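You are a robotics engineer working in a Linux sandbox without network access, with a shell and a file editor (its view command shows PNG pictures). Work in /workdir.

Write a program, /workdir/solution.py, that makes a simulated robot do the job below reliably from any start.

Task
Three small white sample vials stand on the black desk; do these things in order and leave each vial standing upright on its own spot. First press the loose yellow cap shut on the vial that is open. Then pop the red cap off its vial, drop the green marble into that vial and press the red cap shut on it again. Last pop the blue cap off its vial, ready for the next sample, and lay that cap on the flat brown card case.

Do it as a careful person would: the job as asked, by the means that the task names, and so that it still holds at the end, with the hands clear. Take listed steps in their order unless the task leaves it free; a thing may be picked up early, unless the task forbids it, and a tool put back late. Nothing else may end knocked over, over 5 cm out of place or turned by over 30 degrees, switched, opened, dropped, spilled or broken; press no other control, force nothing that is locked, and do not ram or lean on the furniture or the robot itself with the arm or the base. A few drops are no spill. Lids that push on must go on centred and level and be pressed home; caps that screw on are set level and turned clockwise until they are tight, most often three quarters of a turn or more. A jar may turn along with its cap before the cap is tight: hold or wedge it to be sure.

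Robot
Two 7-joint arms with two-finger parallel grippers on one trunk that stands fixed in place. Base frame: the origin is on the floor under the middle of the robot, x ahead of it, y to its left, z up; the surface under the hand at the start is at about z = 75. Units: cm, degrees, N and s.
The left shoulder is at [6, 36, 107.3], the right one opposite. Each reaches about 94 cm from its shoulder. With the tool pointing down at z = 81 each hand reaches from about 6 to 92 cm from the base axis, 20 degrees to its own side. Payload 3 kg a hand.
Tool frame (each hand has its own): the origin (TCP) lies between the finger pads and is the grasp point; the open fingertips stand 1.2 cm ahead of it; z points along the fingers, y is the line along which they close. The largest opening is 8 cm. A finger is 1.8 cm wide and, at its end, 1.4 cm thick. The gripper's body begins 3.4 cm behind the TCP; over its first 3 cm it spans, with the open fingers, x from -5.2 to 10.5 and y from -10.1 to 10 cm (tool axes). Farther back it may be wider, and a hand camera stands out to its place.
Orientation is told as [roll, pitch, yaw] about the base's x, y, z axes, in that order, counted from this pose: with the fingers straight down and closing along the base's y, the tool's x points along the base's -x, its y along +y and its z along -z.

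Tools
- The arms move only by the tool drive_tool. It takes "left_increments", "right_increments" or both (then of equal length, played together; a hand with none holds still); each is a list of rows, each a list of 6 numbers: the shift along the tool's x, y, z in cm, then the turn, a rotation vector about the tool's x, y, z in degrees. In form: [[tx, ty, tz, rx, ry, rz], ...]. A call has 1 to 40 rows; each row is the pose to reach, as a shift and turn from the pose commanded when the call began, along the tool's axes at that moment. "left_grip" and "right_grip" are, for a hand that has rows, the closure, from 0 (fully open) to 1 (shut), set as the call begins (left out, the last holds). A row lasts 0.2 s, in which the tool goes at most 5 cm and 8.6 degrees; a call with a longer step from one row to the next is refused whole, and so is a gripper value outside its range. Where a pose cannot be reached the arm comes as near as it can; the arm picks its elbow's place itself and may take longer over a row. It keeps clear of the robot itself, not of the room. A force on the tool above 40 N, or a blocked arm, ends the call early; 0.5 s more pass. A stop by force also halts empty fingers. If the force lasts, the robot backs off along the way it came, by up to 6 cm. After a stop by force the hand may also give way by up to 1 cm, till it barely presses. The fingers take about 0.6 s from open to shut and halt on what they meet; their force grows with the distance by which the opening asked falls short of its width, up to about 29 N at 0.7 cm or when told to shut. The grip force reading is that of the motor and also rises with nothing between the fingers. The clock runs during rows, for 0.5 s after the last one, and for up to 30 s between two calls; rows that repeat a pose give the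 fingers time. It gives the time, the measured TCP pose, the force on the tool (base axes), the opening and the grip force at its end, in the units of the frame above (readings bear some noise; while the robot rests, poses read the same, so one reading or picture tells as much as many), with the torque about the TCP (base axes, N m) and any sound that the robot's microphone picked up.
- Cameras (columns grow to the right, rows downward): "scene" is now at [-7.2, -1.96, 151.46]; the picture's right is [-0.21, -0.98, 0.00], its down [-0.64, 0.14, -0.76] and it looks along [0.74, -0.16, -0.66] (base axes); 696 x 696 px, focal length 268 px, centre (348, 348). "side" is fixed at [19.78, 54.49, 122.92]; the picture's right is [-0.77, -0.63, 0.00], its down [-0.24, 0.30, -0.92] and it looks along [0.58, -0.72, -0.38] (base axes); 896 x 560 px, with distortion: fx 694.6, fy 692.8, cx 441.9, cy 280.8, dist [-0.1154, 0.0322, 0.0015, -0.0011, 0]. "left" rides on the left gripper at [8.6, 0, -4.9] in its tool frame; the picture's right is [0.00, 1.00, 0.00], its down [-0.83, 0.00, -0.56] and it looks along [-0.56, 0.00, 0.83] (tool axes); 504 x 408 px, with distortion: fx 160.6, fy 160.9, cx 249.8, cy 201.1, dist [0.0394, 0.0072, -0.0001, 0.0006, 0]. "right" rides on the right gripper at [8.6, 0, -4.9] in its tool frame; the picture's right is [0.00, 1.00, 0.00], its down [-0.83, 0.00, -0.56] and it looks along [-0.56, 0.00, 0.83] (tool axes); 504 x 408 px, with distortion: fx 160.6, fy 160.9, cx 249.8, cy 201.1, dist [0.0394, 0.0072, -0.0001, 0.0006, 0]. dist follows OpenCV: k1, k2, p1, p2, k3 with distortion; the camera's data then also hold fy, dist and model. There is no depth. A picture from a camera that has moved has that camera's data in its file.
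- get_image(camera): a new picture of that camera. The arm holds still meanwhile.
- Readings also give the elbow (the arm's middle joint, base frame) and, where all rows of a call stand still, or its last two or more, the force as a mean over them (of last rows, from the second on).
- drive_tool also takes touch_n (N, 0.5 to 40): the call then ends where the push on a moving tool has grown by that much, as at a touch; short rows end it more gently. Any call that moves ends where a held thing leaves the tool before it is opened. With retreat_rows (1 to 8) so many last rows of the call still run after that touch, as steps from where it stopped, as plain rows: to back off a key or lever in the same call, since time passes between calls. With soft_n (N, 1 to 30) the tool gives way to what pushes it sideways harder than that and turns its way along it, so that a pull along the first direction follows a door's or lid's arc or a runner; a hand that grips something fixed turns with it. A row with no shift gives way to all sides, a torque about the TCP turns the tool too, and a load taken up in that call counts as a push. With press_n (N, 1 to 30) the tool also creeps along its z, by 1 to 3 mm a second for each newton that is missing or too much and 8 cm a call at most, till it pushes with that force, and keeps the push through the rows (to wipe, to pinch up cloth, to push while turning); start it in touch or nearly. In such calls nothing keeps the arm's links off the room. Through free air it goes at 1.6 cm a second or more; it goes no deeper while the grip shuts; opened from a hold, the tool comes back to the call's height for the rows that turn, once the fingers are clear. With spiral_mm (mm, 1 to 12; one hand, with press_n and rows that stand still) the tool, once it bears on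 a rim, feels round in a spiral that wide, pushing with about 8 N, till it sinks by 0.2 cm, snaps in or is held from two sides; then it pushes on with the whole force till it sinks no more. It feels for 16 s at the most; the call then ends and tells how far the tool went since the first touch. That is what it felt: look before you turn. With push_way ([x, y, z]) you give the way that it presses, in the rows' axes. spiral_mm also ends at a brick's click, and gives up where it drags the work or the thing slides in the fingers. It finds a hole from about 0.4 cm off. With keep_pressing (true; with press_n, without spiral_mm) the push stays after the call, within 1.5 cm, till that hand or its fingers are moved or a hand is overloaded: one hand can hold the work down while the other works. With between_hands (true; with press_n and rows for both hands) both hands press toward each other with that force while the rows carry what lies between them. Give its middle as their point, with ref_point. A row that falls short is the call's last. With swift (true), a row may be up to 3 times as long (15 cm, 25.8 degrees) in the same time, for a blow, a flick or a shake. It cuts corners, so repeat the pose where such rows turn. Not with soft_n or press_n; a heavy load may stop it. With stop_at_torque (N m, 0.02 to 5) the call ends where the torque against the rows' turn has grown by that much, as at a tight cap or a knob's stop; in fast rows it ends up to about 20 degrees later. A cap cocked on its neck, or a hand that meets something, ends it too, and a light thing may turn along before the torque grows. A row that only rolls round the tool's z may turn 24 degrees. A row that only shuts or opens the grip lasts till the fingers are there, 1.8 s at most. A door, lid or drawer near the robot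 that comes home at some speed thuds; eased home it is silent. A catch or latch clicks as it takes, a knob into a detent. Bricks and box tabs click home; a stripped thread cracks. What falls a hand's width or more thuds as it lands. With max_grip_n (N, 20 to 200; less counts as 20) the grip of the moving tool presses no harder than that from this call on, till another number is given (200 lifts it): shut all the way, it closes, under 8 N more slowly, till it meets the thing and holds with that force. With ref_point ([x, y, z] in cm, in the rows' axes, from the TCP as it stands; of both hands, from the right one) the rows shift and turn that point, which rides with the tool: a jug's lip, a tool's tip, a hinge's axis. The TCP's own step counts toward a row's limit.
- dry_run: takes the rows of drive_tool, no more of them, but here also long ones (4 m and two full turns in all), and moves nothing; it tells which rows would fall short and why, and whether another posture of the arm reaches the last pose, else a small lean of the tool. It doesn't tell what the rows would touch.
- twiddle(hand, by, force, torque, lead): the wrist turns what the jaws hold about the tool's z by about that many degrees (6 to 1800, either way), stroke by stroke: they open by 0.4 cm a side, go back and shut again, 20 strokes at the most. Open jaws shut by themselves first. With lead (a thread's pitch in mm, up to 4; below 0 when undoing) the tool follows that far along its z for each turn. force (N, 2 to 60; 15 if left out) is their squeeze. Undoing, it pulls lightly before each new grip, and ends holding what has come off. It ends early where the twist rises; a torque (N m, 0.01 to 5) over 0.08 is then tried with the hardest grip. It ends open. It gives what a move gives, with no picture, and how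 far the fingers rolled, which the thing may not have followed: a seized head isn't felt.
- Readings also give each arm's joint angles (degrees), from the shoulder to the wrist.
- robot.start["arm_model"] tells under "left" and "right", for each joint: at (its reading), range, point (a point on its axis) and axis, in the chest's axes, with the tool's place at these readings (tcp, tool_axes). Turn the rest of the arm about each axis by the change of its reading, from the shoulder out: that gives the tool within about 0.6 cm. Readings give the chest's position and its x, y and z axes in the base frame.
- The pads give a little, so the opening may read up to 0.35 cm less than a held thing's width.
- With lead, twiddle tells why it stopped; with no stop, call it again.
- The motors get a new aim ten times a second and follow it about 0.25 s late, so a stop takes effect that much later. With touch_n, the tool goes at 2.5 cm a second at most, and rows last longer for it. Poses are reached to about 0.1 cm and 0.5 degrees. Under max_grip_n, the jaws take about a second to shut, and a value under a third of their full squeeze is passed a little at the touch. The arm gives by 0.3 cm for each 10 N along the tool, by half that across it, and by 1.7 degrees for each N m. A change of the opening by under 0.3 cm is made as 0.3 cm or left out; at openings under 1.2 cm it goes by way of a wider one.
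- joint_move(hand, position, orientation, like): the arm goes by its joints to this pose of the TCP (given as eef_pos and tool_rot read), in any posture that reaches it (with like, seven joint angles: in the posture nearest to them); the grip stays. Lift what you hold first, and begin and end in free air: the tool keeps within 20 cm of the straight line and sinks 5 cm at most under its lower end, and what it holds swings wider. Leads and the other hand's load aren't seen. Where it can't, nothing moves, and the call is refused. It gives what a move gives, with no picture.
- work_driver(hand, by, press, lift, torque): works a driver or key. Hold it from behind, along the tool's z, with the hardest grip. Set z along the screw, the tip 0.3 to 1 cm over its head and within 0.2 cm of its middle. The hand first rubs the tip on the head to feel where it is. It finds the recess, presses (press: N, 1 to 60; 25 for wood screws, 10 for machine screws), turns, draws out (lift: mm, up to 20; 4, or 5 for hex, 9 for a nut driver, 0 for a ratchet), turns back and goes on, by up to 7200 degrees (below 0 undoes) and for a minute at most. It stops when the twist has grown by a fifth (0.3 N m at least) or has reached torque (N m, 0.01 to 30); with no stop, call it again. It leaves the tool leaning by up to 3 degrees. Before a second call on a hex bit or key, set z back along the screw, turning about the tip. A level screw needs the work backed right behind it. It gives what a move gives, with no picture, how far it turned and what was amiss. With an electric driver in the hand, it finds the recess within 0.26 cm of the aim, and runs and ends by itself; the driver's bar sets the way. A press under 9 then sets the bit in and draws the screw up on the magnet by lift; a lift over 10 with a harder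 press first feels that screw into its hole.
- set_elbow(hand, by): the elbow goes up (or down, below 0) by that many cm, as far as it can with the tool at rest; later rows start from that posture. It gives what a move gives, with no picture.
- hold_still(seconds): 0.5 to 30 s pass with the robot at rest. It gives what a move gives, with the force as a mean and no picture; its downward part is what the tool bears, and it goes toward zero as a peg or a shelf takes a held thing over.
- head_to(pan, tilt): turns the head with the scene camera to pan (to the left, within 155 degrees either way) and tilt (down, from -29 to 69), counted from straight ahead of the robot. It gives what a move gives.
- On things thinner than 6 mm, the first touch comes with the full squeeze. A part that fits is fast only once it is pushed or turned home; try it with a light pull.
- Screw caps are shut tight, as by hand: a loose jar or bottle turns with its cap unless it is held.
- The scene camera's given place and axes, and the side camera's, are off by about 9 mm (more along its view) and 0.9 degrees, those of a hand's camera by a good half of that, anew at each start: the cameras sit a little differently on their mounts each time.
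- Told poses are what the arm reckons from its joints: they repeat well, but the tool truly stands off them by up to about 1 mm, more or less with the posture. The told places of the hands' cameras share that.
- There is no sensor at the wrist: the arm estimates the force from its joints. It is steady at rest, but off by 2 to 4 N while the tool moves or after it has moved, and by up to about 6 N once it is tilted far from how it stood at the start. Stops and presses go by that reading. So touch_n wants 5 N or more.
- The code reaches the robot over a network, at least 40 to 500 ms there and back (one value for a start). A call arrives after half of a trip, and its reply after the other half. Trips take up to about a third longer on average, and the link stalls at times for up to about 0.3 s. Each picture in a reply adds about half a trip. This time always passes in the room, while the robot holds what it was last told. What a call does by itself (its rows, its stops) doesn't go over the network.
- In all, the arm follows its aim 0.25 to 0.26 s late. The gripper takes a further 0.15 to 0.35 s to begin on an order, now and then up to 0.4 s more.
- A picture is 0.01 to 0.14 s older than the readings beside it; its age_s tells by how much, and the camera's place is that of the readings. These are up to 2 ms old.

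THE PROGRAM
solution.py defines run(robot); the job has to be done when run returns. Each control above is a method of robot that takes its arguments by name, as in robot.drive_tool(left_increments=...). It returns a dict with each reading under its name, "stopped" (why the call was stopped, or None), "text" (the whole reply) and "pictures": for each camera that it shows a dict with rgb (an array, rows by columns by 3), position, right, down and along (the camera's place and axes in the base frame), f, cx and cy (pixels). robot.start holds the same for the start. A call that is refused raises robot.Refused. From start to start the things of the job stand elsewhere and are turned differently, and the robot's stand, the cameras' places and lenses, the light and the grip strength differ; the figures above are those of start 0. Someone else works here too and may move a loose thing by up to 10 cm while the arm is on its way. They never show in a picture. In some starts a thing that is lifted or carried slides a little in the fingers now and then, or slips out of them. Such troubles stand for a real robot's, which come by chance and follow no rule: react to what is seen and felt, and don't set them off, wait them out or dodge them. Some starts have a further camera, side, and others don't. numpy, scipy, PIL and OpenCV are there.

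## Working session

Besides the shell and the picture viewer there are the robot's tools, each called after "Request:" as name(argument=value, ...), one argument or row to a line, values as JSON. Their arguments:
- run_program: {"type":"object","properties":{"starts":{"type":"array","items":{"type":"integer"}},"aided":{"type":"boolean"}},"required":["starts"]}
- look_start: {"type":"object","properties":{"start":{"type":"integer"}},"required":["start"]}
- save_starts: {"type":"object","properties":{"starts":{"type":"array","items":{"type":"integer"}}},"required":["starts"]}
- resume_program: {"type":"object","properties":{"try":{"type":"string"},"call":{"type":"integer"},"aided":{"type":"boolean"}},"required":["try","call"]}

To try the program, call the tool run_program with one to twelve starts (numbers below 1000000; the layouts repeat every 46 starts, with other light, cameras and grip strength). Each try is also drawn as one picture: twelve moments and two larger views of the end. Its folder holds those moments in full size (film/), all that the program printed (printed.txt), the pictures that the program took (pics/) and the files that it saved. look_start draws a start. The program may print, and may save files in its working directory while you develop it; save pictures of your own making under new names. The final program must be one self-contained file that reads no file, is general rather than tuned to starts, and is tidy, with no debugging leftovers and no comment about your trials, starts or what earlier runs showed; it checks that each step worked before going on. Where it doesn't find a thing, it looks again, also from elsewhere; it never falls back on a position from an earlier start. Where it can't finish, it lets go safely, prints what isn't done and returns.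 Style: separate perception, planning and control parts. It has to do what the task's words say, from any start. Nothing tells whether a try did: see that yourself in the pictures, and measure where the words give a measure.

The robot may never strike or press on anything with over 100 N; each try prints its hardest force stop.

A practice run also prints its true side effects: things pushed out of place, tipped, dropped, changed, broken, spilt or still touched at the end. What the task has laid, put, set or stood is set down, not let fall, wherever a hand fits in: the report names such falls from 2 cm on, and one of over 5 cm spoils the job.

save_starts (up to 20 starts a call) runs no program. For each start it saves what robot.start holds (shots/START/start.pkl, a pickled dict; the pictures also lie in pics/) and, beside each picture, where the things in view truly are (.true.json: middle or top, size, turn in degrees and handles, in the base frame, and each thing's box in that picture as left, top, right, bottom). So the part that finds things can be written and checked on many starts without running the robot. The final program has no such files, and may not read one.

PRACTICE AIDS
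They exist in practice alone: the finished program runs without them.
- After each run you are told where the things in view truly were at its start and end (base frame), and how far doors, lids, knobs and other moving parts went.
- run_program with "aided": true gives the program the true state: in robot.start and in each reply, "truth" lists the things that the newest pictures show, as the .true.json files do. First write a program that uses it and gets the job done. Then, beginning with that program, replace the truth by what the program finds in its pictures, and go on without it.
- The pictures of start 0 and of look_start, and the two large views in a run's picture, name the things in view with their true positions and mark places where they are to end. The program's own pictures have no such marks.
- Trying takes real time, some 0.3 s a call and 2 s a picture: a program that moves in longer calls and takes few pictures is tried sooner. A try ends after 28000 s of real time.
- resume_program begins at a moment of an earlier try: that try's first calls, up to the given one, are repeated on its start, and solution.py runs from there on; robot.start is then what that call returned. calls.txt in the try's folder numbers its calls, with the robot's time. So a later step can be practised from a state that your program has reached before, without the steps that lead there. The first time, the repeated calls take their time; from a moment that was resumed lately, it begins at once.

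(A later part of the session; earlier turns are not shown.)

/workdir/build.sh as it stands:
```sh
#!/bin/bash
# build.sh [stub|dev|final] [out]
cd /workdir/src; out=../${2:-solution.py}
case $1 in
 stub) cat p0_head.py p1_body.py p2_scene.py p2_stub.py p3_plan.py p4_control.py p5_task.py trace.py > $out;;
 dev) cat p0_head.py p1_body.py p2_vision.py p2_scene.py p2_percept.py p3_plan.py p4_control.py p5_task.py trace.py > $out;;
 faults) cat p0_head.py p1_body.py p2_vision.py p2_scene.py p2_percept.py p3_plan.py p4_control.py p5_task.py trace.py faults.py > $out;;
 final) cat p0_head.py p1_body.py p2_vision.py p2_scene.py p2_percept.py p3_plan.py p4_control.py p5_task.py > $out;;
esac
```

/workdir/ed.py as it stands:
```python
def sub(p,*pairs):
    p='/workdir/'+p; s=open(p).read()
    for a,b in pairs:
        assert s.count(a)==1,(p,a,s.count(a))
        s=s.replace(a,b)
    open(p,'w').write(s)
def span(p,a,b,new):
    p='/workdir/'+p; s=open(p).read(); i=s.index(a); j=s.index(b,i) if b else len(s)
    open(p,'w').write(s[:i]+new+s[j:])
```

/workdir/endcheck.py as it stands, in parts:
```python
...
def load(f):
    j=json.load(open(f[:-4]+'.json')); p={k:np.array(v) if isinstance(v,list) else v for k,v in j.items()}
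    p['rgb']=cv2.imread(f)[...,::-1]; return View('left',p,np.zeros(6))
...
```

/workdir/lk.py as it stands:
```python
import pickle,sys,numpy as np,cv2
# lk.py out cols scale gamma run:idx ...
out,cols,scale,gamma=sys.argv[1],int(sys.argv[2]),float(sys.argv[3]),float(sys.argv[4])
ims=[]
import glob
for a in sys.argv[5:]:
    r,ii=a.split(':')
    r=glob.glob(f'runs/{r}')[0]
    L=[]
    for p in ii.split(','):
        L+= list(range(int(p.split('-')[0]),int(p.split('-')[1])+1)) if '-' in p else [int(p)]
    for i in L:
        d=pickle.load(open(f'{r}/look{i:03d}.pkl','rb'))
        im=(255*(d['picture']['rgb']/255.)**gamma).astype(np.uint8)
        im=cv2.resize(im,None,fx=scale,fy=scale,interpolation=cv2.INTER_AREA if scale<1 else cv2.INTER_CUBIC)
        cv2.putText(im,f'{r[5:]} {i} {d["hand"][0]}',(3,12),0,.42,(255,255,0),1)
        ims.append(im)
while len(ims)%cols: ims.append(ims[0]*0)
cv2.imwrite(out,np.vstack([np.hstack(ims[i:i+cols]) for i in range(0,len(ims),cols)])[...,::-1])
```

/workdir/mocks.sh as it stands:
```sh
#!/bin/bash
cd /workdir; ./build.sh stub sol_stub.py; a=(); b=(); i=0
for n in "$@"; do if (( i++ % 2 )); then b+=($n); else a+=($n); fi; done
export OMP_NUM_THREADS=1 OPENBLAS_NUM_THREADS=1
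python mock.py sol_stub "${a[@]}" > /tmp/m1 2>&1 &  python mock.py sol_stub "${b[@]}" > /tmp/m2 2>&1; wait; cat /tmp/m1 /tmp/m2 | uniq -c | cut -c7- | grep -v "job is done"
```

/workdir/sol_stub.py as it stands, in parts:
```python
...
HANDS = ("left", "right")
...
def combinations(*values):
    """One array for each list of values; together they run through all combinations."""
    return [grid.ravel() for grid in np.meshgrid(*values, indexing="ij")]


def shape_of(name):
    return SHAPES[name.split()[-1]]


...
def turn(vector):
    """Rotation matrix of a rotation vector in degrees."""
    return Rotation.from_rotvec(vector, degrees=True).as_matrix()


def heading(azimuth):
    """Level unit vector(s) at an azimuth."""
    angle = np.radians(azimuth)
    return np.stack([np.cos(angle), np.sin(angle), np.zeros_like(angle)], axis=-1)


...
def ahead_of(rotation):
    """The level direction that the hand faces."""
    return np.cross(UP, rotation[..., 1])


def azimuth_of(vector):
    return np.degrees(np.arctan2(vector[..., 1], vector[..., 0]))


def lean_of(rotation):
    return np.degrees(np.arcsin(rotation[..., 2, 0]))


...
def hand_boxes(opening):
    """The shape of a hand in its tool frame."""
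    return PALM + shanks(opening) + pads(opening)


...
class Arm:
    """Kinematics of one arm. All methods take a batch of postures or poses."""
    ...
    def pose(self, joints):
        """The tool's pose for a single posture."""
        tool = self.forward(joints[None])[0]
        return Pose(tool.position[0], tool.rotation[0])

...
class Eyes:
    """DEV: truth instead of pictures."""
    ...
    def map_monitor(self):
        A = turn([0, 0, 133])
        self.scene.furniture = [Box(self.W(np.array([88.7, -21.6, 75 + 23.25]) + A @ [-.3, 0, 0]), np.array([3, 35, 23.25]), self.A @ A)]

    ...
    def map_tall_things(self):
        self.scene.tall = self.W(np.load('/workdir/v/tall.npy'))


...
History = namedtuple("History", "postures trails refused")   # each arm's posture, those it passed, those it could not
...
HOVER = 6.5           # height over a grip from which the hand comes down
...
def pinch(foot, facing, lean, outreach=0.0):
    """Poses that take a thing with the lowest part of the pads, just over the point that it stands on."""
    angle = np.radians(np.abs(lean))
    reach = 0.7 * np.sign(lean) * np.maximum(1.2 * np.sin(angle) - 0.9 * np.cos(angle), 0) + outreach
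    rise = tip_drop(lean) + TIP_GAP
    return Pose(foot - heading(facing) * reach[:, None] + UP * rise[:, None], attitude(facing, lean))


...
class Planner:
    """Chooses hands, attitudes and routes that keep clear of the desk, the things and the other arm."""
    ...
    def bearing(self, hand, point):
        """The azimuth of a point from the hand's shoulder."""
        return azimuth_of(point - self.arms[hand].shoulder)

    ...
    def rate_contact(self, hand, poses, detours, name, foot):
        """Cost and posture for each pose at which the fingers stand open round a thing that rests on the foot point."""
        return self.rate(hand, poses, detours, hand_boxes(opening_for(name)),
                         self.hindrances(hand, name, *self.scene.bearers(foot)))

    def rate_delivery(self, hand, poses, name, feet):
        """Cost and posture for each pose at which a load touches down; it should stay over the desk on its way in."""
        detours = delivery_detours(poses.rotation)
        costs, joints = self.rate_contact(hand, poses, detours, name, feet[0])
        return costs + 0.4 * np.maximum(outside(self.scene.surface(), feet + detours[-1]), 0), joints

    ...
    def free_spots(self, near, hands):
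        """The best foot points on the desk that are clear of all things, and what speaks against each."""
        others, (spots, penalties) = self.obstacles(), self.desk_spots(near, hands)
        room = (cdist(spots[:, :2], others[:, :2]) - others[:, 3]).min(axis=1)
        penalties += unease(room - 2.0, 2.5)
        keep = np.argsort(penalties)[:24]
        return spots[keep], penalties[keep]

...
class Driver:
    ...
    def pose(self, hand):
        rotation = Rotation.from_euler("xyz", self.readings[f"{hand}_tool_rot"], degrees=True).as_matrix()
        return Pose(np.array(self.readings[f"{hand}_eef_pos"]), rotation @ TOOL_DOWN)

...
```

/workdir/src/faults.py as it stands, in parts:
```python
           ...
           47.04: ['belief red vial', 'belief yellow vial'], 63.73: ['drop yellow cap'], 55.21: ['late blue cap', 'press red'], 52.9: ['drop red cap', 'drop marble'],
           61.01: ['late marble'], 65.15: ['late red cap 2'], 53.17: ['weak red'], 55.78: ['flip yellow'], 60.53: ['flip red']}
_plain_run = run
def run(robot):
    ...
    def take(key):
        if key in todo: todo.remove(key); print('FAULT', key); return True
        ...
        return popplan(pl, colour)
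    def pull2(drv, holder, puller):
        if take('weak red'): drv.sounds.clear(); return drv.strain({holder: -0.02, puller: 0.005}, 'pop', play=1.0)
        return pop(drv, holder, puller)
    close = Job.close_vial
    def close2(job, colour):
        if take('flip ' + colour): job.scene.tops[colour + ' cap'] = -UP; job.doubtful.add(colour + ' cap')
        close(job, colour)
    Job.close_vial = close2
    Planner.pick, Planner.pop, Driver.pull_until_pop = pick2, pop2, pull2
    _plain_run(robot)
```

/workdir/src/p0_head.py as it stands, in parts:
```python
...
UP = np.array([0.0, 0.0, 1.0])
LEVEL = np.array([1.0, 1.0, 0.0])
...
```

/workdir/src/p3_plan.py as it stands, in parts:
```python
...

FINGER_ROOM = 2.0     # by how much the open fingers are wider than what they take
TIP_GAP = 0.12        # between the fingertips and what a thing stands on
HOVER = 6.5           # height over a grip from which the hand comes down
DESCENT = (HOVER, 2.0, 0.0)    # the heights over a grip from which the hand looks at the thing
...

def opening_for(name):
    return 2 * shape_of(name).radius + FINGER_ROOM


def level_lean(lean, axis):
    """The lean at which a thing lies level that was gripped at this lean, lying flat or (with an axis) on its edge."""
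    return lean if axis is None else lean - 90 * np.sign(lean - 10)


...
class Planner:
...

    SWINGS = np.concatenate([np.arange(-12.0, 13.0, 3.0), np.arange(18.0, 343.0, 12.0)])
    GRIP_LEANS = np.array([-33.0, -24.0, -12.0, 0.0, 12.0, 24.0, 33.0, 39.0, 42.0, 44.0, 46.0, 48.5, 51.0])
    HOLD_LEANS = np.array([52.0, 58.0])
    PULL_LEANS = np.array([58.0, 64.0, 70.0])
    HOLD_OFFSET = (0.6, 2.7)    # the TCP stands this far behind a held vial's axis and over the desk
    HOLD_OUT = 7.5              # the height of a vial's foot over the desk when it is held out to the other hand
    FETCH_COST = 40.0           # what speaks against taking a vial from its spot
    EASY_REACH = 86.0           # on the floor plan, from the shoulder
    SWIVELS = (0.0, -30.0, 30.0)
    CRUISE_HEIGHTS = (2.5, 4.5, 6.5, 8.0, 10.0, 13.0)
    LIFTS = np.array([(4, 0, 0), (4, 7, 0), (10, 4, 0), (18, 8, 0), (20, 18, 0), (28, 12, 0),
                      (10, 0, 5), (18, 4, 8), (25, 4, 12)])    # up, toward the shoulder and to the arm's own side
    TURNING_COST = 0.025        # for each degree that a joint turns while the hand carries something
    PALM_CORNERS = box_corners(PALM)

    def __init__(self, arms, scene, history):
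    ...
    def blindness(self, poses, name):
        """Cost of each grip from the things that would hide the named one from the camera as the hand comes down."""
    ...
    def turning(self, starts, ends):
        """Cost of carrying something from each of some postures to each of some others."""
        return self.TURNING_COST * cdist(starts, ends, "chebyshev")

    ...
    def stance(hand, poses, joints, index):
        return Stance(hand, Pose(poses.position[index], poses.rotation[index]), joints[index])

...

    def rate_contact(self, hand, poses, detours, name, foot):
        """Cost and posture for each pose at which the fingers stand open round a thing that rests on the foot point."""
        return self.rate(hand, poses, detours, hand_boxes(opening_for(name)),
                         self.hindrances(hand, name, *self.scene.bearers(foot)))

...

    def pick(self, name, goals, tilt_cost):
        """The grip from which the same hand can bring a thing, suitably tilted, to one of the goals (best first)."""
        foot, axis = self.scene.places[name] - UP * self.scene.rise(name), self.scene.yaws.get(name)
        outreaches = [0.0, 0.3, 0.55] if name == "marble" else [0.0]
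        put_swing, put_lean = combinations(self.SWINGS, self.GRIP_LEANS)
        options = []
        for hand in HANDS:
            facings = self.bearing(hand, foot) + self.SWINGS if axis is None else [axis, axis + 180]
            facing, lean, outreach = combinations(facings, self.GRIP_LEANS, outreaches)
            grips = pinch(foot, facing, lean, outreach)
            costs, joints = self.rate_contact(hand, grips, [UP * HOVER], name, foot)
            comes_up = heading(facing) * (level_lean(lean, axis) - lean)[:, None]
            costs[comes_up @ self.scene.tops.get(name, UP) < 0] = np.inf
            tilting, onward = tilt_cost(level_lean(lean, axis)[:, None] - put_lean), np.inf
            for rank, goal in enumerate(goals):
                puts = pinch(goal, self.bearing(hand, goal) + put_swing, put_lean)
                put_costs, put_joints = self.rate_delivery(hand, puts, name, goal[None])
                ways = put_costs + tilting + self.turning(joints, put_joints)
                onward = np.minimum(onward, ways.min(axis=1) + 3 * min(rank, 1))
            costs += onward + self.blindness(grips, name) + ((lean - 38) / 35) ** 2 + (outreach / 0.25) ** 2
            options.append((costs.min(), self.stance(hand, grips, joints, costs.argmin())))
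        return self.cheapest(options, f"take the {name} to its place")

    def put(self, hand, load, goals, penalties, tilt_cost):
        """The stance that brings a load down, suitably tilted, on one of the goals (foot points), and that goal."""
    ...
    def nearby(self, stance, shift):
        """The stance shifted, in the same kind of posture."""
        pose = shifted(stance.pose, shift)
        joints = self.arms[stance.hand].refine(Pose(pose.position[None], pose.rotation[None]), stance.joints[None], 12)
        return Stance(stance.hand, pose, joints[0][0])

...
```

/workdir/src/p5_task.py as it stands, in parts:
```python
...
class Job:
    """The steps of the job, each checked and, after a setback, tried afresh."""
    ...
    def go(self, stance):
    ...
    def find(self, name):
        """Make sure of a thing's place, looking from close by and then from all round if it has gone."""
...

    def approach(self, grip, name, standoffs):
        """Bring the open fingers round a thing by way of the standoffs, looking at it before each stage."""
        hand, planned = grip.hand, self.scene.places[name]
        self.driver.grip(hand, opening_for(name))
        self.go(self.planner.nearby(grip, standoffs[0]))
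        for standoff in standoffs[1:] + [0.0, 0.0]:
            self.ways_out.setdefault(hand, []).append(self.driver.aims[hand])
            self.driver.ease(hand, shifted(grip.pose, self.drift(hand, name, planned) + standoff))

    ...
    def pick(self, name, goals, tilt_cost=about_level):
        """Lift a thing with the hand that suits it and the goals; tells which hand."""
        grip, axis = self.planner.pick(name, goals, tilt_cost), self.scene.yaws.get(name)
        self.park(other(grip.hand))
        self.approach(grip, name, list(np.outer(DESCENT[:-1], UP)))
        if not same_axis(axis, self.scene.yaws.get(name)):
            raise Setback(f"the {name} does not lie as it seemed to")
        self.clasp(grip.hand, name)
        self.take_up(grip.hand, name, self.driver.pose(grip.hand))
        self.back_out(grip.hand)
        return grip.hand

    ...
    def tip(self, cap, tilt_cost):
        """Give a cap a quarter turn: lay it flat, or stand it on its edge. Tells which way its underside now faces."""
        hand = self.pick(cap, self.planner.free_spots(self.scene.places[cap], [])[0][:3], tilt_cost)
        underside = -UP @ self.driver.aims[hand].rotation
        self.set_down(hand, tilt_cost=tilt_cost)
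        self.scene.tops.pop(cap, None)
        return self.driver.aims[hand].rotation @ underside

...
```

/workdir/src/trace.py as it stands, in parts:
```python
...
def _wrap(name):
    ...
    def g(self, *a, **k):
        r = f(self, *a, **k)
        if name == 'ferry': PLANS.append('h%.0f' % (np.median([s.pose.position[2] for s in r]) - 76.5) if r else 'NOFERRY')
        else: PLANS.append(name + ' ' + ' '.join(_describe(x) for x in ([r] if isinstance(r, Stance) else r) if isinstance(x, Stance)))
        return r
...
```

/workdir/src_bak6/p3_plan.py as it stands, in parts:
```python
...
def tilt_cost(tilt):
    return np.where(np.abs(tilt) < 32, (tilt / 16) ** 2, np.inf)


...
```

```bash
cd /workdir && cat > /tmp/e.py <<'EOF'
from ed import sub, span
sub('src/faults.py',
("55.78: ['flip yellow'], 60.53: ['flip red']}","55.78: ['upend red'], 60.53: ['upend red']}"),
("    Job.close_vial = close2\n","""    Job.close_vial = close2
    set_down = Job.set_down
    def set_down2(job, hand, on_card=False, tilt_cost=about_level):
        cap = job.loads[hand].name
        if not (cap == 'red cap' and take('upend red')): return set_down(job, hand, on_card, tilt_cost)
        under = job.driver.aims[hand].rotation.T @ -UP
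        set_down(job, hand, False, lambda t: np.where(np.abs(t) > 89, np.abs(np.abs(t) - 97) / 4, np.inf))
        job.scene.tops[cap] = job.driver.aims[hand].rotation @ under * LEVEL
        job.find(cap); job.tip(cap, toppling); job.doubtful.add(cap)
    Job.set_down = set_down2
"""))
EOF
PYTHONPATH=. python /tmp/e.py && time ./mocks.sh 0 2 4 7 12 13 17 20 22 27 30 32 33 37 | grep -v "^1     cap on card\|calls"
```

```text
1 --- 0 marble [89.2 16.4 75.8] card [86.1 -0.8 75.6]
1 pick r(-44,24); put r(-78,24); h7; pop l(-80,58) r(85,64); put r(107,33); h6; pick l(29,48); put l(57,44); h7; pick l(136,0); put l(129,0); h4; pop l(-45,58) r(120,64); put r(42,51); put r(42,51); h8
1     {'self': (17.2, 'r', 38), 'tablet': (2.2, 'r', 'open_vial/set_down/go', 299), 'helmet': (1.8, 'l', 'open_vial', 151), 'monitor': (2.0, 'r', 'open_vial/set_down/go', 296)} []
1 --- 4 marble [81.   7.7 75.8] card [78.3 -5.9 75.6]
1 pick r(-38,33); put r(-83,33); h7; pop l(-80,58) r(85,64); put r(-42,51); h8; pick l(33,12); put l(40,12); h6; pick l(97,0); put l(76,0); h8; pop l(-45,58) r(120,64); put r(26,48); put r(26,48); h13
1     {'self': (15.9, 'l', 15), 'tablet': (2.5, 'r', 'close_vial', 86), 'helmet': (1.8, 'l', 'open_vial', 150), 'monitor': (2.2, 'r', 'open_vial/set_down/go', 328)} []
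1 --- 12 marble [91.4 11.3 75.8] card [77.8 10.6 75.6]
1 pick r(-46,24); put r(-79,24); h7; pop l(-70,58) r(90,64); put r(46,42); h6; pick l(-16,44); put l(-6,33); h7; pick r(46,39); put r(63,39); h7; pop l(-45,58) r(120,64); put r(63,44); put r(63,44); h8
1     {'self': (18.5, 'r', 34), 'tablet': (3.4, 'r', 'close_vial', 85), 'helmet': (1.7, 'l', 'drop_marble', 203), 'monitor': (2.2, 'r', 'open_vial/set_down/go', 307)} []
1 --- 17 marble [69.4 -2.7 75.8] card [77.5  0.9 75.6]
1 pick r(-46,24); put r(-79,24); h7; pop l(-90,58) r(75,64); put r(-7,44); h8; pick r(25,0); put r(36,12); h2; pick l(9,33); put l(42,33); h5; pop l(-45,58) r(120,64); put r(57,51); put r(57,51); h6
1     {'self': (14.7, 'l', 14), 'tablet': (1.9, 'r', 'open_vial/set_down/go', 156), 'helmet': (0.8, 'l', 'open_vial', 128), 'monitor': (2.2, 'r', 'open_vial', 314)} []
1 --- 22 marble [90.2 12.9 75.8] card [80.7  1.3 75.6]
1 pick l(-102,33); put l(-118,33); h7; pop l(-85,58) r(85,64); put r(34,46); h6; pick l(-6,39); put l(43,33); h7; pick r(121,24); put r(115,24); h5; pop l(-45,58) r(120,64); put r(-27,51); put r(-27,51); h6
1     {'self': (16.7, 'r', 38), 'tablet': (3.1, 'r', 'open_vial/set_down/go', 161), 'helmet': (1.1, 'l', 'open_vial', 133), 'monitor': (2.2, 'r', 'open_vial', 304)} []
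1 --- 30 marble [76.8 13.9 75.8] card [77.9  0.  75.6]
1 pick l(-110,24); put l(-126,24); h7; pop l(-75,58) r(90,64); put r(112,42); h6; pick l(145,12); put l(107,12); h6; pick l(54,12); put l(47,12); h6; pop l(-45,58) r(120,64); put r(-27,51); put r(-27,51); h6
1     {'self': (13.3, 'r', 36), 'tablet': (3.4, 'l', 'close_vial', 97), 'helmet': (2.8, 'l', 'open_vial', 154), 'monitor': (1.9, 'r', 'open_vial/set_down/go', 164)} []
1 --- 33 marble [88.1 21.4 75.8] card [80.7 -2.2 75.6]
1 pick r(-44,24); put r(-78,24); h7; pop l(-95,58) r(75,64); put r(-11,51); h8; pick l(32,46); put l(45,46); h7; pick l(68,0); put l(81,0); h8; pop l(-45,58) r(120,64); put r(-30,48); put r(-30,48); h6
1     {'self': (16.4, 'r', 38), 'tablet': (2.4, 'r', 'open_vial/set_down', 201), 'helmet': (1.0, 'l', 'open_vial', 133), 'monitor': (2.2, 'r', 'open_vial', 330)} []
1 --- 2 marble [80.5 13.9 75.8] card [83.6  5.2 75.6]
1 pick r(-46,24); put r(-79,24); h7; pop l(-90,58) r(75,64); put r(40,44); h6; pick l(49,33); put l(54,33); h7; pick r(46,39); put r(63,39); h7; pop l(-45,58) r(120,64); put r(-3,39); put r(-3,39); h6
1     {'self': (16.4, 'r', 38), 'tablet': (3.3, 'r', 'open_vial/set_down/go', 160), 'helmet': (0.8, 'l', 'open_vial', 133), 'monitor': (2.2, 'r', 'open_vial', 289)} []
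1 --- 7 marble [71.5 -3.3 75.8] card [87.5  9.1 75.6]
1 pick r(-44,24); put r(-78,24); h7; pop l(-90,58) r(75,64); put r(41,44); h6; pick l(95,0); put l(117,0); h2; pick l(42,42); put l(57,42); h7; pop l(-45,58) r(120,64); put r(17,46); put r(41,44); h8; pick l(42,42); put l(24,48); h5
1     {'self': (18.0, 'r', 36), 'tablet': (2.1, 'r', 'open_vial/set_down/go', 298), 'helmet': (0.8, 'l', 'open_vial', 132), 'monitor': (2.2, 'r', 'open_vial/set_down/go', 295)} []
1 --- 13 marble [88.  -0.9 75.8] card [75.9 -2.8 75.6]
1 pick r(-46,24); put r(-79,24); h7; pop l(-85,58) r(85,64); put r(-58,42); h6; pick r(17,42); put r(24,33); h7; pick r(-58,33); put r(-9,33); h7; pop l(-45,58) r(120,64); put r(28,46); put r(28,46); h10
1     {'self': (15.8, 'r', 258), 'tablet': (2.2, 'r', 'open_vial/set_down/go', 319), 'helmet': (1.1, 'l', 'open_vial', 128), 'monitor': (2.2, 'r', 'open_vial/set_down/go', 316)} []
1 --- 20 marble [67.7  1.5 75.8] card [87.3  7.4 75.6]
1 pick l(-102,33); put l(-118,33); h7; pop l(-85,58) r(85,64); put r(43,44); h6; pick l(-131,24); put l(127,24); h5; pick r(121,24); put r(115,24); h5; pop l(-45,58) r(120,64); put r(17,48); put r(135,39); h6; pick l(134,24); put l(10,33); h2
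1     {'self': (16.5, 'r', 34), 'tablet': (3.5, 'r', 'drop_marble/park/go', 172), 'helmet': (1.1, 'l', 'open_vial', 135), 'monitor': (1.7, 'r', 'open_vial/set_down/go', 296)} []
1 --- 27 marble [74.5 20.1 75.8] card [82.   3.3 75.6]
1 pick l(-98,39); put l(-114,39); h7; pop l(-55,58) r(100,64); put r(62,42); h6; pick l(-139,-12); put l(-145,-12); h2; pick l(70,24); put l(83,24); h7; pop l(-45,58) r(120,64); put r(45,51); put r(45,51); h6
1     {'self': (13.0, 'r', 35), 'tablet': (2.1, 'r', 'open_vial/set_down/go', 308), 'helmet': (7.1, 'l', 'open_vial', 142), 'monitor': (1.9, 'r', 'open_vial/set_down/go', 306)} []
1 --- 32 marble [68.2 -3.7 75.8] card [86.5 14.3 75.6]
1 pick l(-102,33); put l(-118,33); h7; pop l(-95,58) r(75,64); put r(34,46); h6; pick l(153,0); put l(151,0); h2; pick r(121,12); put r(127,12); h6; pop l(-45,58) r(120,64); put r(44,42); h6; pick l(51,33); put l(27,42); h5
1     {'self': (15.5, 'r', 38), 'tablet': (2.2, 'r', 'open_vial/set_down/go', 297), 'helmet': (1.0, 'l', 'open_vial', 135), 'monitor': (2.2, 'r', 'open_vial', 292)} []
1 --- 37 marble [81.  12.5 75.8] card [93.6  7.9 75.6]
1 pick r(-48,24); put r(-81,24); h7; pop l(-60,58) r(95,64); put r(43,44); h6; pick l(-131,-12); put l(-136,-12); h3; pick l(-16,24); put l(-4,24); h7; pop l(-45,58) r(120,64); put r(44,44); h8; pick l(41,42); put l(-5,48); h7
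1     {'self': (19.2, 'l', 152), 'tablet': (1.8, 'r', 'open_vial/set_down/go', 304), 'helmet': (5.2, 'l', 'lay_on_card/set_down', 355), 'monitor': (2.2, 'r', 'open_vial/set_down/go', 304)} []
real	6m29.799s
user	11m45.225s
sys	0m41.674s
```

```bash
cd /workdir && ./build.sh faults && python -c "import solution"
```

```text
(no output)
```

Request:
run_program(
  starts=[81,85,32,0],
  aided=true,
)

```text
start 81: the program ran to its end; ended at 440 s after 260 calls; force stops 0; side effects: none; picture: runs/027_start81/film.png
truly, at the start (base frame, cm): sample vial middle [53.0, 36.0, 77.0], turned -90.0 degrees; sample vial middle [46.0, 55.0, 77.0], turned -90.0 degrees; marble middle [62.7, 70.0, 75.8], turned -175.0 degrees; sample top [46.0, 55.0, 75.4], turned -90.0 degrees; sample vial middle [46.5, 44.0, 77.0], turned -90.0 degrees; card case middle [49.3, 67.9, 75.6], turned -142.0 degrees; tablet wake button middle [59.1, 5.4, 94.9], slid to -0.0 (shut 0.0, open 0.3); tablet middle [54.4, 11.5, 85.1], turned -76.0 degrees; sample vial lid middle [46.5, 44.0, 79.5], turned -90.0 degrees; sample vial lid middle [46.0, 55.0, 79.5], turned -90.0 degrees; sample vial lid middle [59.0, 42.0, 75.4], turned -90.0 degrees; monitor middle [78.0, 42.4, 98.2], turned -92.0 degrees; monitor power button middle [71.7, 33.6, 76.5], slid to -0.0 (shut 0.0, open 0.3)
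truly, at the end (base frame, cm): sample vial middle [53.0, 36.0, 77.0], turned -90.0 degrees; sample vial middle [45.7, 55.2, 77.0], turned -76.0 degrees; marble middle [45.7, 55.2, 76.2], turned -135.0 degrees; sample top [45.7, 55.2, 75.4], turned -76.0 degrees; sample vial middle [46.5, 44.2, 77.0], turned -87.0 degrees; card case middle [49.3, 67.9, 75.6], turned -142.0 degrees; sample vial lid middle [45.7, 55.2, 79.5], turned -147.0 degrees; sample vial lid middle [49.9, 68.1, 76.7], turned 94.0 degrees; old phone middle [39.0, 89.0, 133.6], turned -75.0 degrees; skate helmet middle [35.0, 86.5, 81.7], turned -90.0 degrees; sample vial lid middle [53.0, 36.0, 79.5], turned -109.0 degrees; computer backup button middle [72.0, 78.8, 92.2], slid to -0.0 (shut 0.0, open 0.3)
truly, parts that move: tablet wake button slides from 0 (shut) to 3 (open) mm: -0 at the start, -0 to -0 on the way, -0 at the end; monitor power button slides from 0 (shut) to 3 (open) mm: -0 at the start, -0 to -0 on the way, -0 at the end; computer backup button slides from 0 (shut) to 3 (open) mm: -0 at the start, -0 to -0 on the way, -0 at the end; computer power button slides from 0 (shut) to 3 (open) mm: -0 at the start, -0 to -0 on the way, -0 at the end
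faults set()
call 233 open_vial/set_down2/set_down/carry2/carry/move stopped in row 4 (left hand): the held thing left the tool; the commanded pose is now the measured one
Setback: a move was cut short (stopped in row 4 (left hand): the held thing left the tool; the commanded pose is now the measured one).
look 48 lid tilt 180
The job is done.
pick l(-59,33); put l(-78,33); h7; put r(-7,48); pop l(-155,52) r(15,70) l(-145,52); h4; h4; put r(-7,51); h6; pick l(61,48); put l(92,44); h6; pick l(-109,24); put l(-136,24); h8; pop r(35,58) l(-130,64); put l(114,48); put l(114,48); h6; pick l(88,44); put l(90,44); h5
calls 260 robot time 439.8 cpu 94

start 85: the program ran to its end; ended at 639 s after 325 calls; force stops 0; side effects: none; picture: runs/027_start85/film.png
truly, at the start (base frame, cm): sample vial middle [48.0, 31.0, 77.0], turned -90.0 degrees; sample vial middle [41.0, 50.0, 77.0], turned -90.0 degrees; marble middle [38.2, 57.7, 75.8], turned 96.0 degrees; sample top [41.0, 50.0, 75.4], turned -90.0 degrees; sample vial middle [41.5, 39.0, 77.0], turned -90.0 degrees; card case middle [48.6, 52.9, 75.6], turned -25.0 degrees; tablet wake button middle [54.1, 0.4, 94.9], slid to -0.0 (shut 0.0, open 0.3); sample vial lid middle [41.0, 50.0, 79.5], turned -90.0 degrees; sample vial lid middle [41.5, 39.0, 79.5], turned -90.0 degrees; tablet middle [49.4, 6.5, 85.1], turned -76.0 degrees; sample vial lid middle [54.0, 37.0, 75.4], turned -90.0 degrees; monitor middle [73.0, 37.4, 98.2], turned -92.0 degrees; computer backup button middle [67.0, 73.8, 92.2], slid to -0.0 (shut 0.0, open 0.3); monitor power button middle [66.7, 28.6, 76.5], slid to -0.0 (shut 0.0, open 0.3); skate helmet middle [30.0, 81.5, 81.7], turned -90.0 degrees; computer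 power button middle [63.0, 84.8, 92.3], slid to -0.0 (shut 0.0, open 0.3)
truly, at the end (base frame, cm): sample vial middle [48.0, 31.0, 77.0], turned -90.0 degrees; sample vial middle [40.8, 50.6, 77.0], turned -90.0 degrees; marble middle [40.8, 50.6, 76.2], turned 73.0 degrees; sample top [40.8, 50.6, 75.4], turned -90.0 degrees; sample vial middle [41.5, 39.0, 77.0], turned -89.0 degrees; card case middle [48.6, 52.9, 75.6], turned -25.0 degrees; sample vial lid middle [40.8, 50.6, 79.5], turned -98.0 degrees; sample vial lid middle [48.4, 51.7, 76.6], turned 101.0 degrees; tablet wake button middle [54.1, 0.4, 94.9], slid to -0.0 (shut 0.0, open 0.3); computer backup button middle [67.0, 73.8, 92.2], slid to -0.0 (shut 0.0, open 0.3); skate helmet middle [30.0, 81.5, 81.7], turned -90.0 degrees; monitor middle [73.0, 37.4, 98.2], turned -92.0 degrees; sample vial lid middle [48.0, 31.0, 79.5], turned 45.0 degrees
truly, parts that move: tablet wake button slides from 0 (shut) to 3 (open) mm: -0 at the start, -0 to -0 on the way, -0 at the end; computer backup button slides from 0 (shut) to 3 (open) mm: -0 at the start, -0 to -0 on the way, -0 at the end; monitor power button slides from 0 (shut) to 3 (open) mm: -0 at the start, -0 to -0 on the way, -0 at the end; computer power button slides from 0 (shut) to 3 (open) mm: -0 at the start, -0 to -0 on the way, -0 at the end
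faults set()
call 62 close2/close_vial/carry2/carry/go/glide stopped in row 8 (left hand): the held thing left the tool; the commanded pose is now the measured one
Setback: a move was cut short (stopped in row 8 (left hand): the held thing left the tool; the commanded pose is now the measured one).
look 36 red cap slid [-0.    0.06  0.3 ]
call 195 close2/close_vial/carry2/carry/move stopped in row 5 (left hand): the held thing left the tool; the commanded pose is now the measured one
Setback: a move was cut short (stopped in row 5 (left hand): the held thing left the tool; the commanded pose is now the measured one).
call 296 lay_on_card/set_down2/set_down/carry2/carry/go/glide stopped in row 9 (left hand): the held thing left the tool; the commanded pose is now the measured one
Setback: a move was cut short (stopped in row 9 (left hand): the held thing left the tool; the commanded pose is now the measured one).
The job is done.
pick l(-161,0); put l(-133,0); h2; pick l(-163,12); put l(-49,12); h6; put r(-5,48); pop l(-90,52) r(85,70) l(-105,52); h4; h4; put r(-5,51); NOFERRY; pick l(148,24); put l(124,24); h6; pick l(-13,24); put l(64,24); h8; pick l(113,42); put l(112,42); h7; put r(-41,39); pop l(-130,52) r(50,64) l(-110,52); h4; h4; put r(46,48); h10; pick l(25,24); put l(50,33); h7; pick l(90,24); put l(110,24); h5
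calls 325 robot time 638.6 cpu 163

start 32: the program ran to its end; ended at 669 s after 394 calls; force stops 0; side effects: none; picture: runs/027_start32/film.png
truly, at the start (base frame, cm): sample vial middle [59.4, -8.5, 77.0], turned -135.0 degrees; sample vial middle [67.9, 9.9, 77.0], turned -135.0 degrees; marble middle [68.2, -3.7, 75.8], turned -138.0 degrees; sample top [67.9, 9.9, 75.4], turned -135.0 degrees; sample vial middle [60.5, 1.8, 77.0], turned -135.0 degrees; card case middle [86.5, 14.3, 75.6], turned -130.0 degrees; tablet wake button middle [42.1, -34.4, 94.9], slid to -0.0 (shut 0.0, open 0.3); tablet middle [43.0, -26.8, 85.1], turned -121.0 degrees; monitor middle [81.6, -21.6, 98.2], turned -137.0 degrees; monitor power button middle [71.0, -23.4, 76.5], slid to -0.0 (shut 0.0, open 0.3); sample vial lid middle [60.5, 1.8, 79.5], turned -135.0 degrees; sample vial lid middle [67.9, -8.5, 75.4], turned -135.0 degrees; sample vial lid middle [67.9, 9.9, 79.5], turned -135.0 degrees; skate helmet middle [82.4, 40.0, 81.7], turned -135.0 degrees; old phone middle [87.0, 38.9, 133.6], turned -120.0 degrees
truly, at the end (base frame, cm): sample vial middle [59.3, -8.4, 77.0], turned -135.0 degrees; sample vial middle [67.6, 9.7, 77.0], turned -135.0 degrees; marble middle [67.7, 9.8, 76.2], turned -112.0 degrees; sample top [67.6, 9.7, 75.4], turned -135.0 degrees; sample vial middle [60.3, 1.8, 77.0], turned -135.0 degrees; card case middle [86.6, 14.3, 75.6], turned -130.0 degrees; tablet wake button middle [42.1, -34.4, 94.9], slid to -0.0 (shut 0.0, open 0.3); tablet middle [43.0, -26.8, 85.1], turned -121.0 degrees; monitor middle [81.6, -21.6, 98.2], turned -137.0 degrees; sample vial lid middle [59.3, -8.4, 79.5],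 turned -151.0 degrees; monitor power button middle [71.0, -23.4, 76.5], slid to -0.0 (shut 0.0, open 0.3); sample vial lid middle [67.6, 9.7, 79.5], turned 139.0 degrees
truly, parts that move: tablet wake button slides from 0 (shut) to 3 (open) mm: -0 at the start, -0 to -0 on the way, -0 at the end; monitor power button slides from 0 (shut) to 3 (open) mm: -0 at the start, -0 to -0 on the way, -0 at the end; computer backup button slides from 0 (shut) to 3 (open) mm: -0 at the start, -0 to -0 on the way, -0 at the end; computer power button slides from 0 (shut) to 3 (open) mm: -0 at the start, -0 to -0 on the way, -0 at the end
faults {'upend red'}
FAULT upend red
look 23 red cap on edge 36.0; lid tilt 97
look 24 red cap on edge 36.0
look 25 red cap on edge 36.0
look 26 red cap on edge 36.0
look 28 lid tilt 180
look 34 lid tilt 180
Setback: the red cap did not snap shut.
look 41 lid tilt 180
look 46 lid tilt 97
Setback: the place of the red cap is not known.
look 47 red cap on edge 84.0
look 48 red cap on edge 84.0
look 49 red cap on edge 84.0
look 50 red cap on edge 84.0
The job is done.
pick l(-102,33); put l(-118,33); h7; pop l(-95,58) r(75,64); put r(-143,-33); h6; pick l(-144,24); put l(-154,-33); h2; pick l(81,12); put l(103,12); h2; pick r(120,12); put r(127,12); h4; put r(132,0); h5; pick r(-156,-33); put r(85,48); h2; pick l(84,0); put l(7,46); h3; pick l(6,39); put l(43,39); h7; pop l(-45,58) r(120,64); put r(50,42); h7; pick l(51,33); put l(27,42); h5
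calls 394 robot time 669.0 cpu 120

start 0: the program ran to its end; ended at 306 s after 172 calls; force stops 0; side effects: none; picture: runs/027_start0/film.png
truly, at the start (base frame, cm): sample vial middle [66.5, -8.5, 77.0], turned -135.0 degrees; sample vial middle [75.0, 9.9, 77.0], turned -135.0 degrees; marble middle [89.2, 16.4, 75.8], turned 146.0 degrees; sample top [75.0, 9.9, 75.4], turned -135.0 degrees; sample vial middle [67.5, 1.8, 77.0], turned -135.0 degrees; card case middle [86.1, -0.8, 75.6], turned -106.0 degrees; tablet wake button middle [49.2, -34.4, 94.9], slid to -0.0 (shut 0.0, open 0.3); tablet middle [50.1, -26.8, 85.1], turned -121.0 degrees; sample vial lid middle [75.0, 9.9, 79.5], turned -135.0 degrees; sample vial lid middle [67.5, 1.8, 79.5], turned -135.0 degrees; monitor middle [88.7, -21.6, 98.2], turned -137.0 degrees; skate helmet middle [89.4, 40.0, 81.7], turned -135.0 degrees; monitor power button middle [78.0, -23.4, 76.5], slid to -0.0 (shut 0.0, open 0.3); sample vial lid middle [75.0, -8.5, 75.4], turned -135.0 degrees
truly, at the end (base frame, cm): sample vial middle [66.4, -8.4, 77.0], turned -136.0 degrees; sample vial middle [75.1, 9.9, 77.0], turned -135.0 degrees; marble middle [75.1, 9.9, 76.2], turned 175.0 degrees; sample top [75.1, 9.9, 75.4], turned -135.0 degrees; sample vial middle [67.5, 1.8, 77.0], turned -135.0 degrees; card case middle [86.1, -0.8, 75.6], turned -106.0 degrees; tablet wake button middle [49.2, -34.4, 94.9], slid to -0.0 (shut 0.0, open 0.3); tablet middle [50.1, -26.8, 85.1], turned -121.0 degrees; sample vial lid middle [66.4, -8.4, 79.5], turned -168.0 degrees
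truly, parts that move: tablet wake button slides from 0 (shut) to 3 (open) mm: -0 at the start, -0 to -0 on the way, -0 at the end; monitor power button slides from 0 (shut) to 3 (open) mm: -0 at the start, -0 to -0 on the way, -0 at the end; computer backup button slides from 0 (shut) to 3 (open) mm: -0 at the start, -0 to -0 on the way, -0 at the end; computer power button slides from 0 (shut) to 3 (open) mm: -0 at the start, -0 to -0 on the way, -0 at the end
faults {'upend red'}
FAULT upend red
look 23 red cap on edge 24.0; lid tilt 97
Setback: no way to take the red cap to its place.
look 24 red cap on edge 24.0
look 28 red cap on edge 24.0
look 29 red cap on edge 24.0
look 30 red cap on edge 24.0; lid tilt 97
Setback: no way to take the red cap to its place.
look 31 red cap on edge 24.0
Setback: no way to take the red cap to its place.
look 32 red cap on edge 24.0
Setback: no way to take the red cap to its place.
look 33 red cap on edge 24.0
Setback: no way to take the red cap to its place.
look 34 red cap on edge 24.0
Setback: no way to take the red cap to its place.
look 35 red cap on edge 24.0
Setback: no way to take the red cap to its place.
look 36 red cap on edge 24.0
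Setback: no way to take the red cap to its place.
look 37 red cap on edge 24.0
Setback: no way to take the red cap to its place.
look 38 red cap on edge 24.0
Setback: no way to take the red cap to its place.
look 39 red cap on edge 24.0
Not done: press the red cap shut; pop the blue cap off; lay the blue cap on the card case; see that the vials stand upright.
pick r(-44,24); put r(-77,24); h7; pop l(-80,58) r(85,64); put r(-145,-33); NOFERRY; pick l(29,48); put l(57,44); h7
calls 172 robot time 305.9 cpu 72
```

```bash
cd /workdir
./build.sh stub sol_stub.py; cat > /tmp/dbg3.py <<'EOF'
import sys,pickle,numpy as np
sys.path.insert(0,'/workdir'); np.set_printoptions(suppress=True,precision=1,linewidth=200)
from sol_stub import *
r='/workdir/runs/027_start0/'; d=pickle.load(open(r+'look031.pkl','rb')); st=pickle.load(open(r+'start.pkl','rb'))
e=Eyes(); e.A=np.eye(3); e.tablet=np.array([50.1,-26.8,85.1]); e.map_monitor(); e.map_tall_things(); sc=e.scene
sc.places.update(d['est']); sc.yaws.update(d['yaws']); sc.homes=dict(pickle.load(open(r+'look010.pkl','rb'))['est']); print(d['est'],d['yaws'])
arms={h:Arm(st,h) for h in HANDS}; pl=Planner(arms,sc,History({h:np.array(st[h+'_joint angles']) for h in HANDS},{h:[] for h in HANDS},{h:[] for h in HANDS}))
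name='red cap'; foot=sc.places[name]-1.3*UP; goals=pl.free_spots(sc.places[name],[])[0]; print(goals[:6])
for h in HANDS:
    f,l=combinations([24.,204.],pl.GRIP_LEANS); print(h,pl.rate_contact(h,pinch(foot,f,l,0*f),[UP*HOVER],name,foot)[0].reshape(2,-1))
    for g in goals[:3]:
        s,l=combinations(pl.SWINGS,pl.GRIP_LEANS); print('  put',pl.rate_delivery(h,pinch(g,pl.bearing(h,g)+s,l),name,g[None])[0].reshape(-1,13).min(axis=0))
EOF
OMP_NUM_THREADS=1 python /tmp/dbg3.py
```

```text
{'blue cap': array([67.4,  1.8, 79.5]), 'card': array([86.1, -0.9, 75.6]), 'yellow cap': array([66.3, -8.5, 79.5]), 'red vial': array([75. ,  9.8, 77. ]), 'red cap': array([79.5,  3.1, 76.3]), 'marble': array([75. ,  9.8, 76.2]), 'yellow vial': array([66.3, -8.5, 77. ]), 'blue vial': array([67.4,  1.8, 77. ])} {'card': np.float64(75.2474091076933), 'red cap': np.float64(24.0)}
[[75.5 -0.9 75. ]
 [73.5  3.1 75. ]
 [81.5  9.1 75. ]
 [73.5  1.1 75. ]
 [83.5  7.1 75. ]
 [75.5 -2.9 75. ]]
left [[inf inf inf inf inf inf inf inf inf inf inf inf inf]
 [inf inf inf inf inf inf inf inf inf inf inf inf inf]]
  put [ 3.2  0.2  1.6  0.7  1.5  5.4 13.8 49.4  inf  inf  inf  inf  inf]
  put [ inf 10.3  4.8  5.9  2.1  inf  inf  inf  inf  inf  inf  inf  inf]
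  put [10.3  1.2  2.5  6.6  2.1 46.  39.4 29.  29.9 30.4 30.4 30.  30.7]
right [[inf inf inf inf inf inf inf inf inf inf inf inf inf]
 [inf inf inf inf inf inf inf inf inf inf inf inf inf]]
  put [ 3.1  0.8  1.2  0.4  1.5  2.1  4.9  7.9 15.5 29.9  inf  inf  inf]
  put [ inf 16.1  5.8  3.1  8.1 28.3 14.5 11.2  inf  inf  inf  inf  inf]
  put [inf inf inf inf inf inf inf inf inf inf inf inf inf]
```

```bash
cd /workdir && cat > /tmp/e.py <<'EOF'
from ed import sub, span
sub('src/p3_plan.py',
("""FINGER_ROOM = 2.0     # by how much the open fingers are wider than what they take
""","""FINGER_ROOM = 2.0     # by how much the open fingers are wider than what they take
TIGHT_ROOM = 0.9      # the same where that thing lies close to others
"""),
("""def opening_for(name):
    return 2 * shape_of(name).radius + FINGER_ROOM
""","""def opening_for(name, room=FINGER_ROOM):
    return 2 * shape_of(name).radius + room
"""),
("""    def rate_contact(self, hand, poses, detours, name, foot):""","""    def rate_contact(self, hand, poses, detours, name, foot, room=FINGER_ROOM):"""),
("hand_boxes(opening_for(name)),\n","hand_boxes(opening_for(name, room)),\n"),
("""    def pick(self, name, goals, tilt_cost):
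        \"\"\"The grip from which the same hand can bring a thing, suitably tilted, to one of the goals (best first).\"\"\"
""","""    def pick(self, name, goals, tilt_cost):
        \"\"\"The grip from which the same hand can bring a thing, suitably tilted, to one of the goals (best first).

        The opening of the fingers is told with it.
        \"\"\"
"""),
("""            grips = pinch(foot, facing, lean, outreach)
            costs, joints = self.rate_contact(hand, grips, [UP * HOVER], name, foot)
            comes_up = heading(facing) * (level_lean(lean, axis) - lean)[:, None]
            costs[comes_up @ self.scene.tops.get(name, UP) < 0] = np.inf
            tilting, onward = tilt_cost(level_lean(lean, axis)[:, None] - put_lean), np.inf
            for rank, goal in enumerate(goals):
                puts = pinch(goal, self.bearing(hand, goal) + put_swing, put_lean)
                put_costs, put_joints = self.rate_delivery(hand, puts, name, goal[None])
                ways = put_costs + tilting + self.turning(joints, put_joints)
                onward = np.minimum(onward, ways.min(axis=1) + 3 * min(rank, 1))
            costs += onward + self.blindness(grips, name) + ((lean - 38) / 35) ** 2 + (outreach / 0.25) ** 2
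            options.append((costs.min(), self.stance(hand, grips, joints, costs.argmin())))
""","""            grips = pinch(foot, facing, lean, outreach)
            comes_up = heading(facing) * (level_lean(lean, axis) - lean)[:, None]
            drawbacks = (np.where(comes_up @ self.scene.tops.get(name, UP) < 0, np.inf, 0) + self.blindness(grips, name)
                         + ((lean - 38) / 35) ** 2 + (outreach / 0.25) ** 2)
            tilting = tilt_cost(level_lean(lean, axis)[:, None] - put_lean)
            puts = [self.rate_delivery(hand, pinch(goal, self.bearing(hand, goal) + put_swing, put_lean),
                                       name, goal[None]) for goal in goals]
            for room, squeeze in ((FINGER_ROOM, 0), (TIGHT_ROOM, self.TIGHT_COST)):
                costs, joints = self.rate_contact(hand, grips, [UP * HOVER], name, foot, room)
                onward = [(put_costs + tilting + self.turning(joints, put_joints)).min(axis=1) + 3 * min(rank, 1)
                          for rank, (put_costs, put_joints) in enumerate(puts)]
                costs += np.min(onward, axis=0) + drawbacks + squeeze
                grip = self.stance(hand, grips, joints, costs.argmin())
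                options.append((costs.min(), (grip, opening_for(name, room))))
"""),
("""    EASY_REACH = 86.0 ""","""    TIGHT_COST = 20.0           # what speaks against coming down with the fingers but little wider than a thing
    EASY_REACH = 86.0 """))
sub('src/p5_task.py',
("""    def approach(self, grip, name, standoffs):""","""    def approach(self, grip, name, standoffs, opening=None):"""),
("""        self.driver.grip(hand, opening_for(name))
        self.go(self.planner.nearby(grip""","""        self.driver.grip(hand, opening or opening_for(name))
        self.go(self.planner.nearby(grip"""),
("""        grip, axis = self.planner.pick(name, goals, tilt_cost), self.scene.yaws.get(name)""",
"""        (grip, opening), axis = self.planner.pick(name, goals, tilt_cost), self.scene.yaws.get(name)"""),
("""        self.approach(grip, name, list(np.outer(DESCENT[:-1], UP)))
        if not same_axis""","""        self.approach(grip, name, list(np.outer(DESCENT[:-1], UP)), opening)
        if not same_axis"""),
("[])[0][:3], tilt_cost)","[])[0][::4], tilt_cost)"))
sub('src/trace.py',
("if isinstance(x, Stance)))","if isinstance(x, Stance)) + (' TIGHT' if name == 'pick' and r[1] < opening_for(a[0]) - .5 else ''))"))
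EOF
PYTHONPATH=. python /tmp/e.py && ./build.sh stub sol_stub.py && cat >> /tmp/dbg3.py <<'EOF'
import time
for t in (24,204):
    sc.tops[name]=heading(float(t)); t0=time.time()
    try: g,o=pl.pick(name,goals[::4],toppling); print(g.hand,azimuth_of(ahead_of(g.pose.rotation)),lean_of(g.pose.rotation),o,time.time()-t0)
    except Setback as s: print(s)
EOF
OMP_NUM_THREADS=1 python /tmp/dbg3.py | tail -2; grep -n "width(hand) < " src/*.py
```

```text
no way to take the red cap to its place
no way to take the red cap to its place
src/p5_task.py:370:        if self.loads[hand] and self.driver.width(hand) < 0.5:
src/p5_task.py:376:        if not self.loads[hand] and self.driver.width(hand) < 3.4:
```

```bash
cd /workdir && cat >> /tmp/dbg3.py <<'EOF'
for h in HANDS:
    for room in (.9,.5,0):
        f,l=combinations([24.,204.],pl.GRIP_LEANS); print(h,room,pl.rate_contact(h,pinch(foot,f,l,0*f),[UP*HOVER],name,foot,room)[0].reshape(2,-1))
c=sc.places['card']; print((sc.places[name]-c)@turn([0,0,sc.yaws['card']]))
print([t for t in d['truth'] if 'card' in t['name'] or 'lid' in t['name']])
EOF
OMP_NUM_THREADS=1 python /tmp/dbg3.py | tail -14; python lk.py v/a.png 2 1.3 0.6 027_start0:31,30
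```

```text
left 0.9 [[inf inf inf inf inf inf inf inf inf inf inf inf inf]
 [inf inf inf inf inf inf inf inf inf inf inf inf inf]]
left 0.5 [[ inf  inf  inf  inf 55.9  inf  inf  inf  inf  inf  inf  inf  inf]
 [ inf  inf 55.9  inf  inf  inf  inf  inf  inf  inf  inf  inf  inf]]
left 0 [[ inf  inf  inf  inf 55.9  inf  inf  inf  inf  inf  inf  inf  inf]
 [ inf  inf 55.9  inf  inf  inf  inf  inf  inf  inf  inf  inf  inf]]
right 0.9 [[inf inf inf inf inf inf inf inf inf inf inf inf inf]
 [inf inf inf inf inf inf inf inf inf inf inf inf inf]]
right 0.5 [[ inf  inf  inf  inf 58.2  inf  inf  inf  inf  inf  inf  inf  inf]
 [ inf  inf 58.2  inf  inf  inf  inf  inf  inf  inf  inf  inf  inf]]
right 0 [[ inf  inf  inf  inf 58.2  inf  inf  inf  inf  inf  inf  inf  inf]
 [ inf  inf 58.2  inf  inf  inf  inf  inf  inf  inf  inf  inf  inf]]
[2.2 7.4 0.7]
[{'name': 'card case', 'centre': [86.1, -0.8, 75.6], 'size': [6.5, 9.0, 1.2], 'yaw': -106.0, 'tilt': 0, 'foot_top_z': [75.0, 76.2]}, {'name': 'sample vial lid', 'centre': [67.5, 1.8, 79.5], 'size': [2.6, 2.6, 0.9], 'yaw': -135.0, 'tilt': 0, 'foot_top_z': [79.0, 79.9]}, {'name': 'sample vial lid', 'centre': [79.6, 3.1, 76.3], 'size': [2.6, 2.6, 0.9], 'yaw': -61.0, 'tilt': 97, 'foot_top_z': [74.9, 77.6]}, {'name': 'sample vial lid', 'centre': [66.4, -8.4, 79.5], 'size': [2.6, 2.6, 0.9], 'yaw': -168.0, 'tilt': 0, 'foot_top_z': [79.0, 79.9]}]
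```

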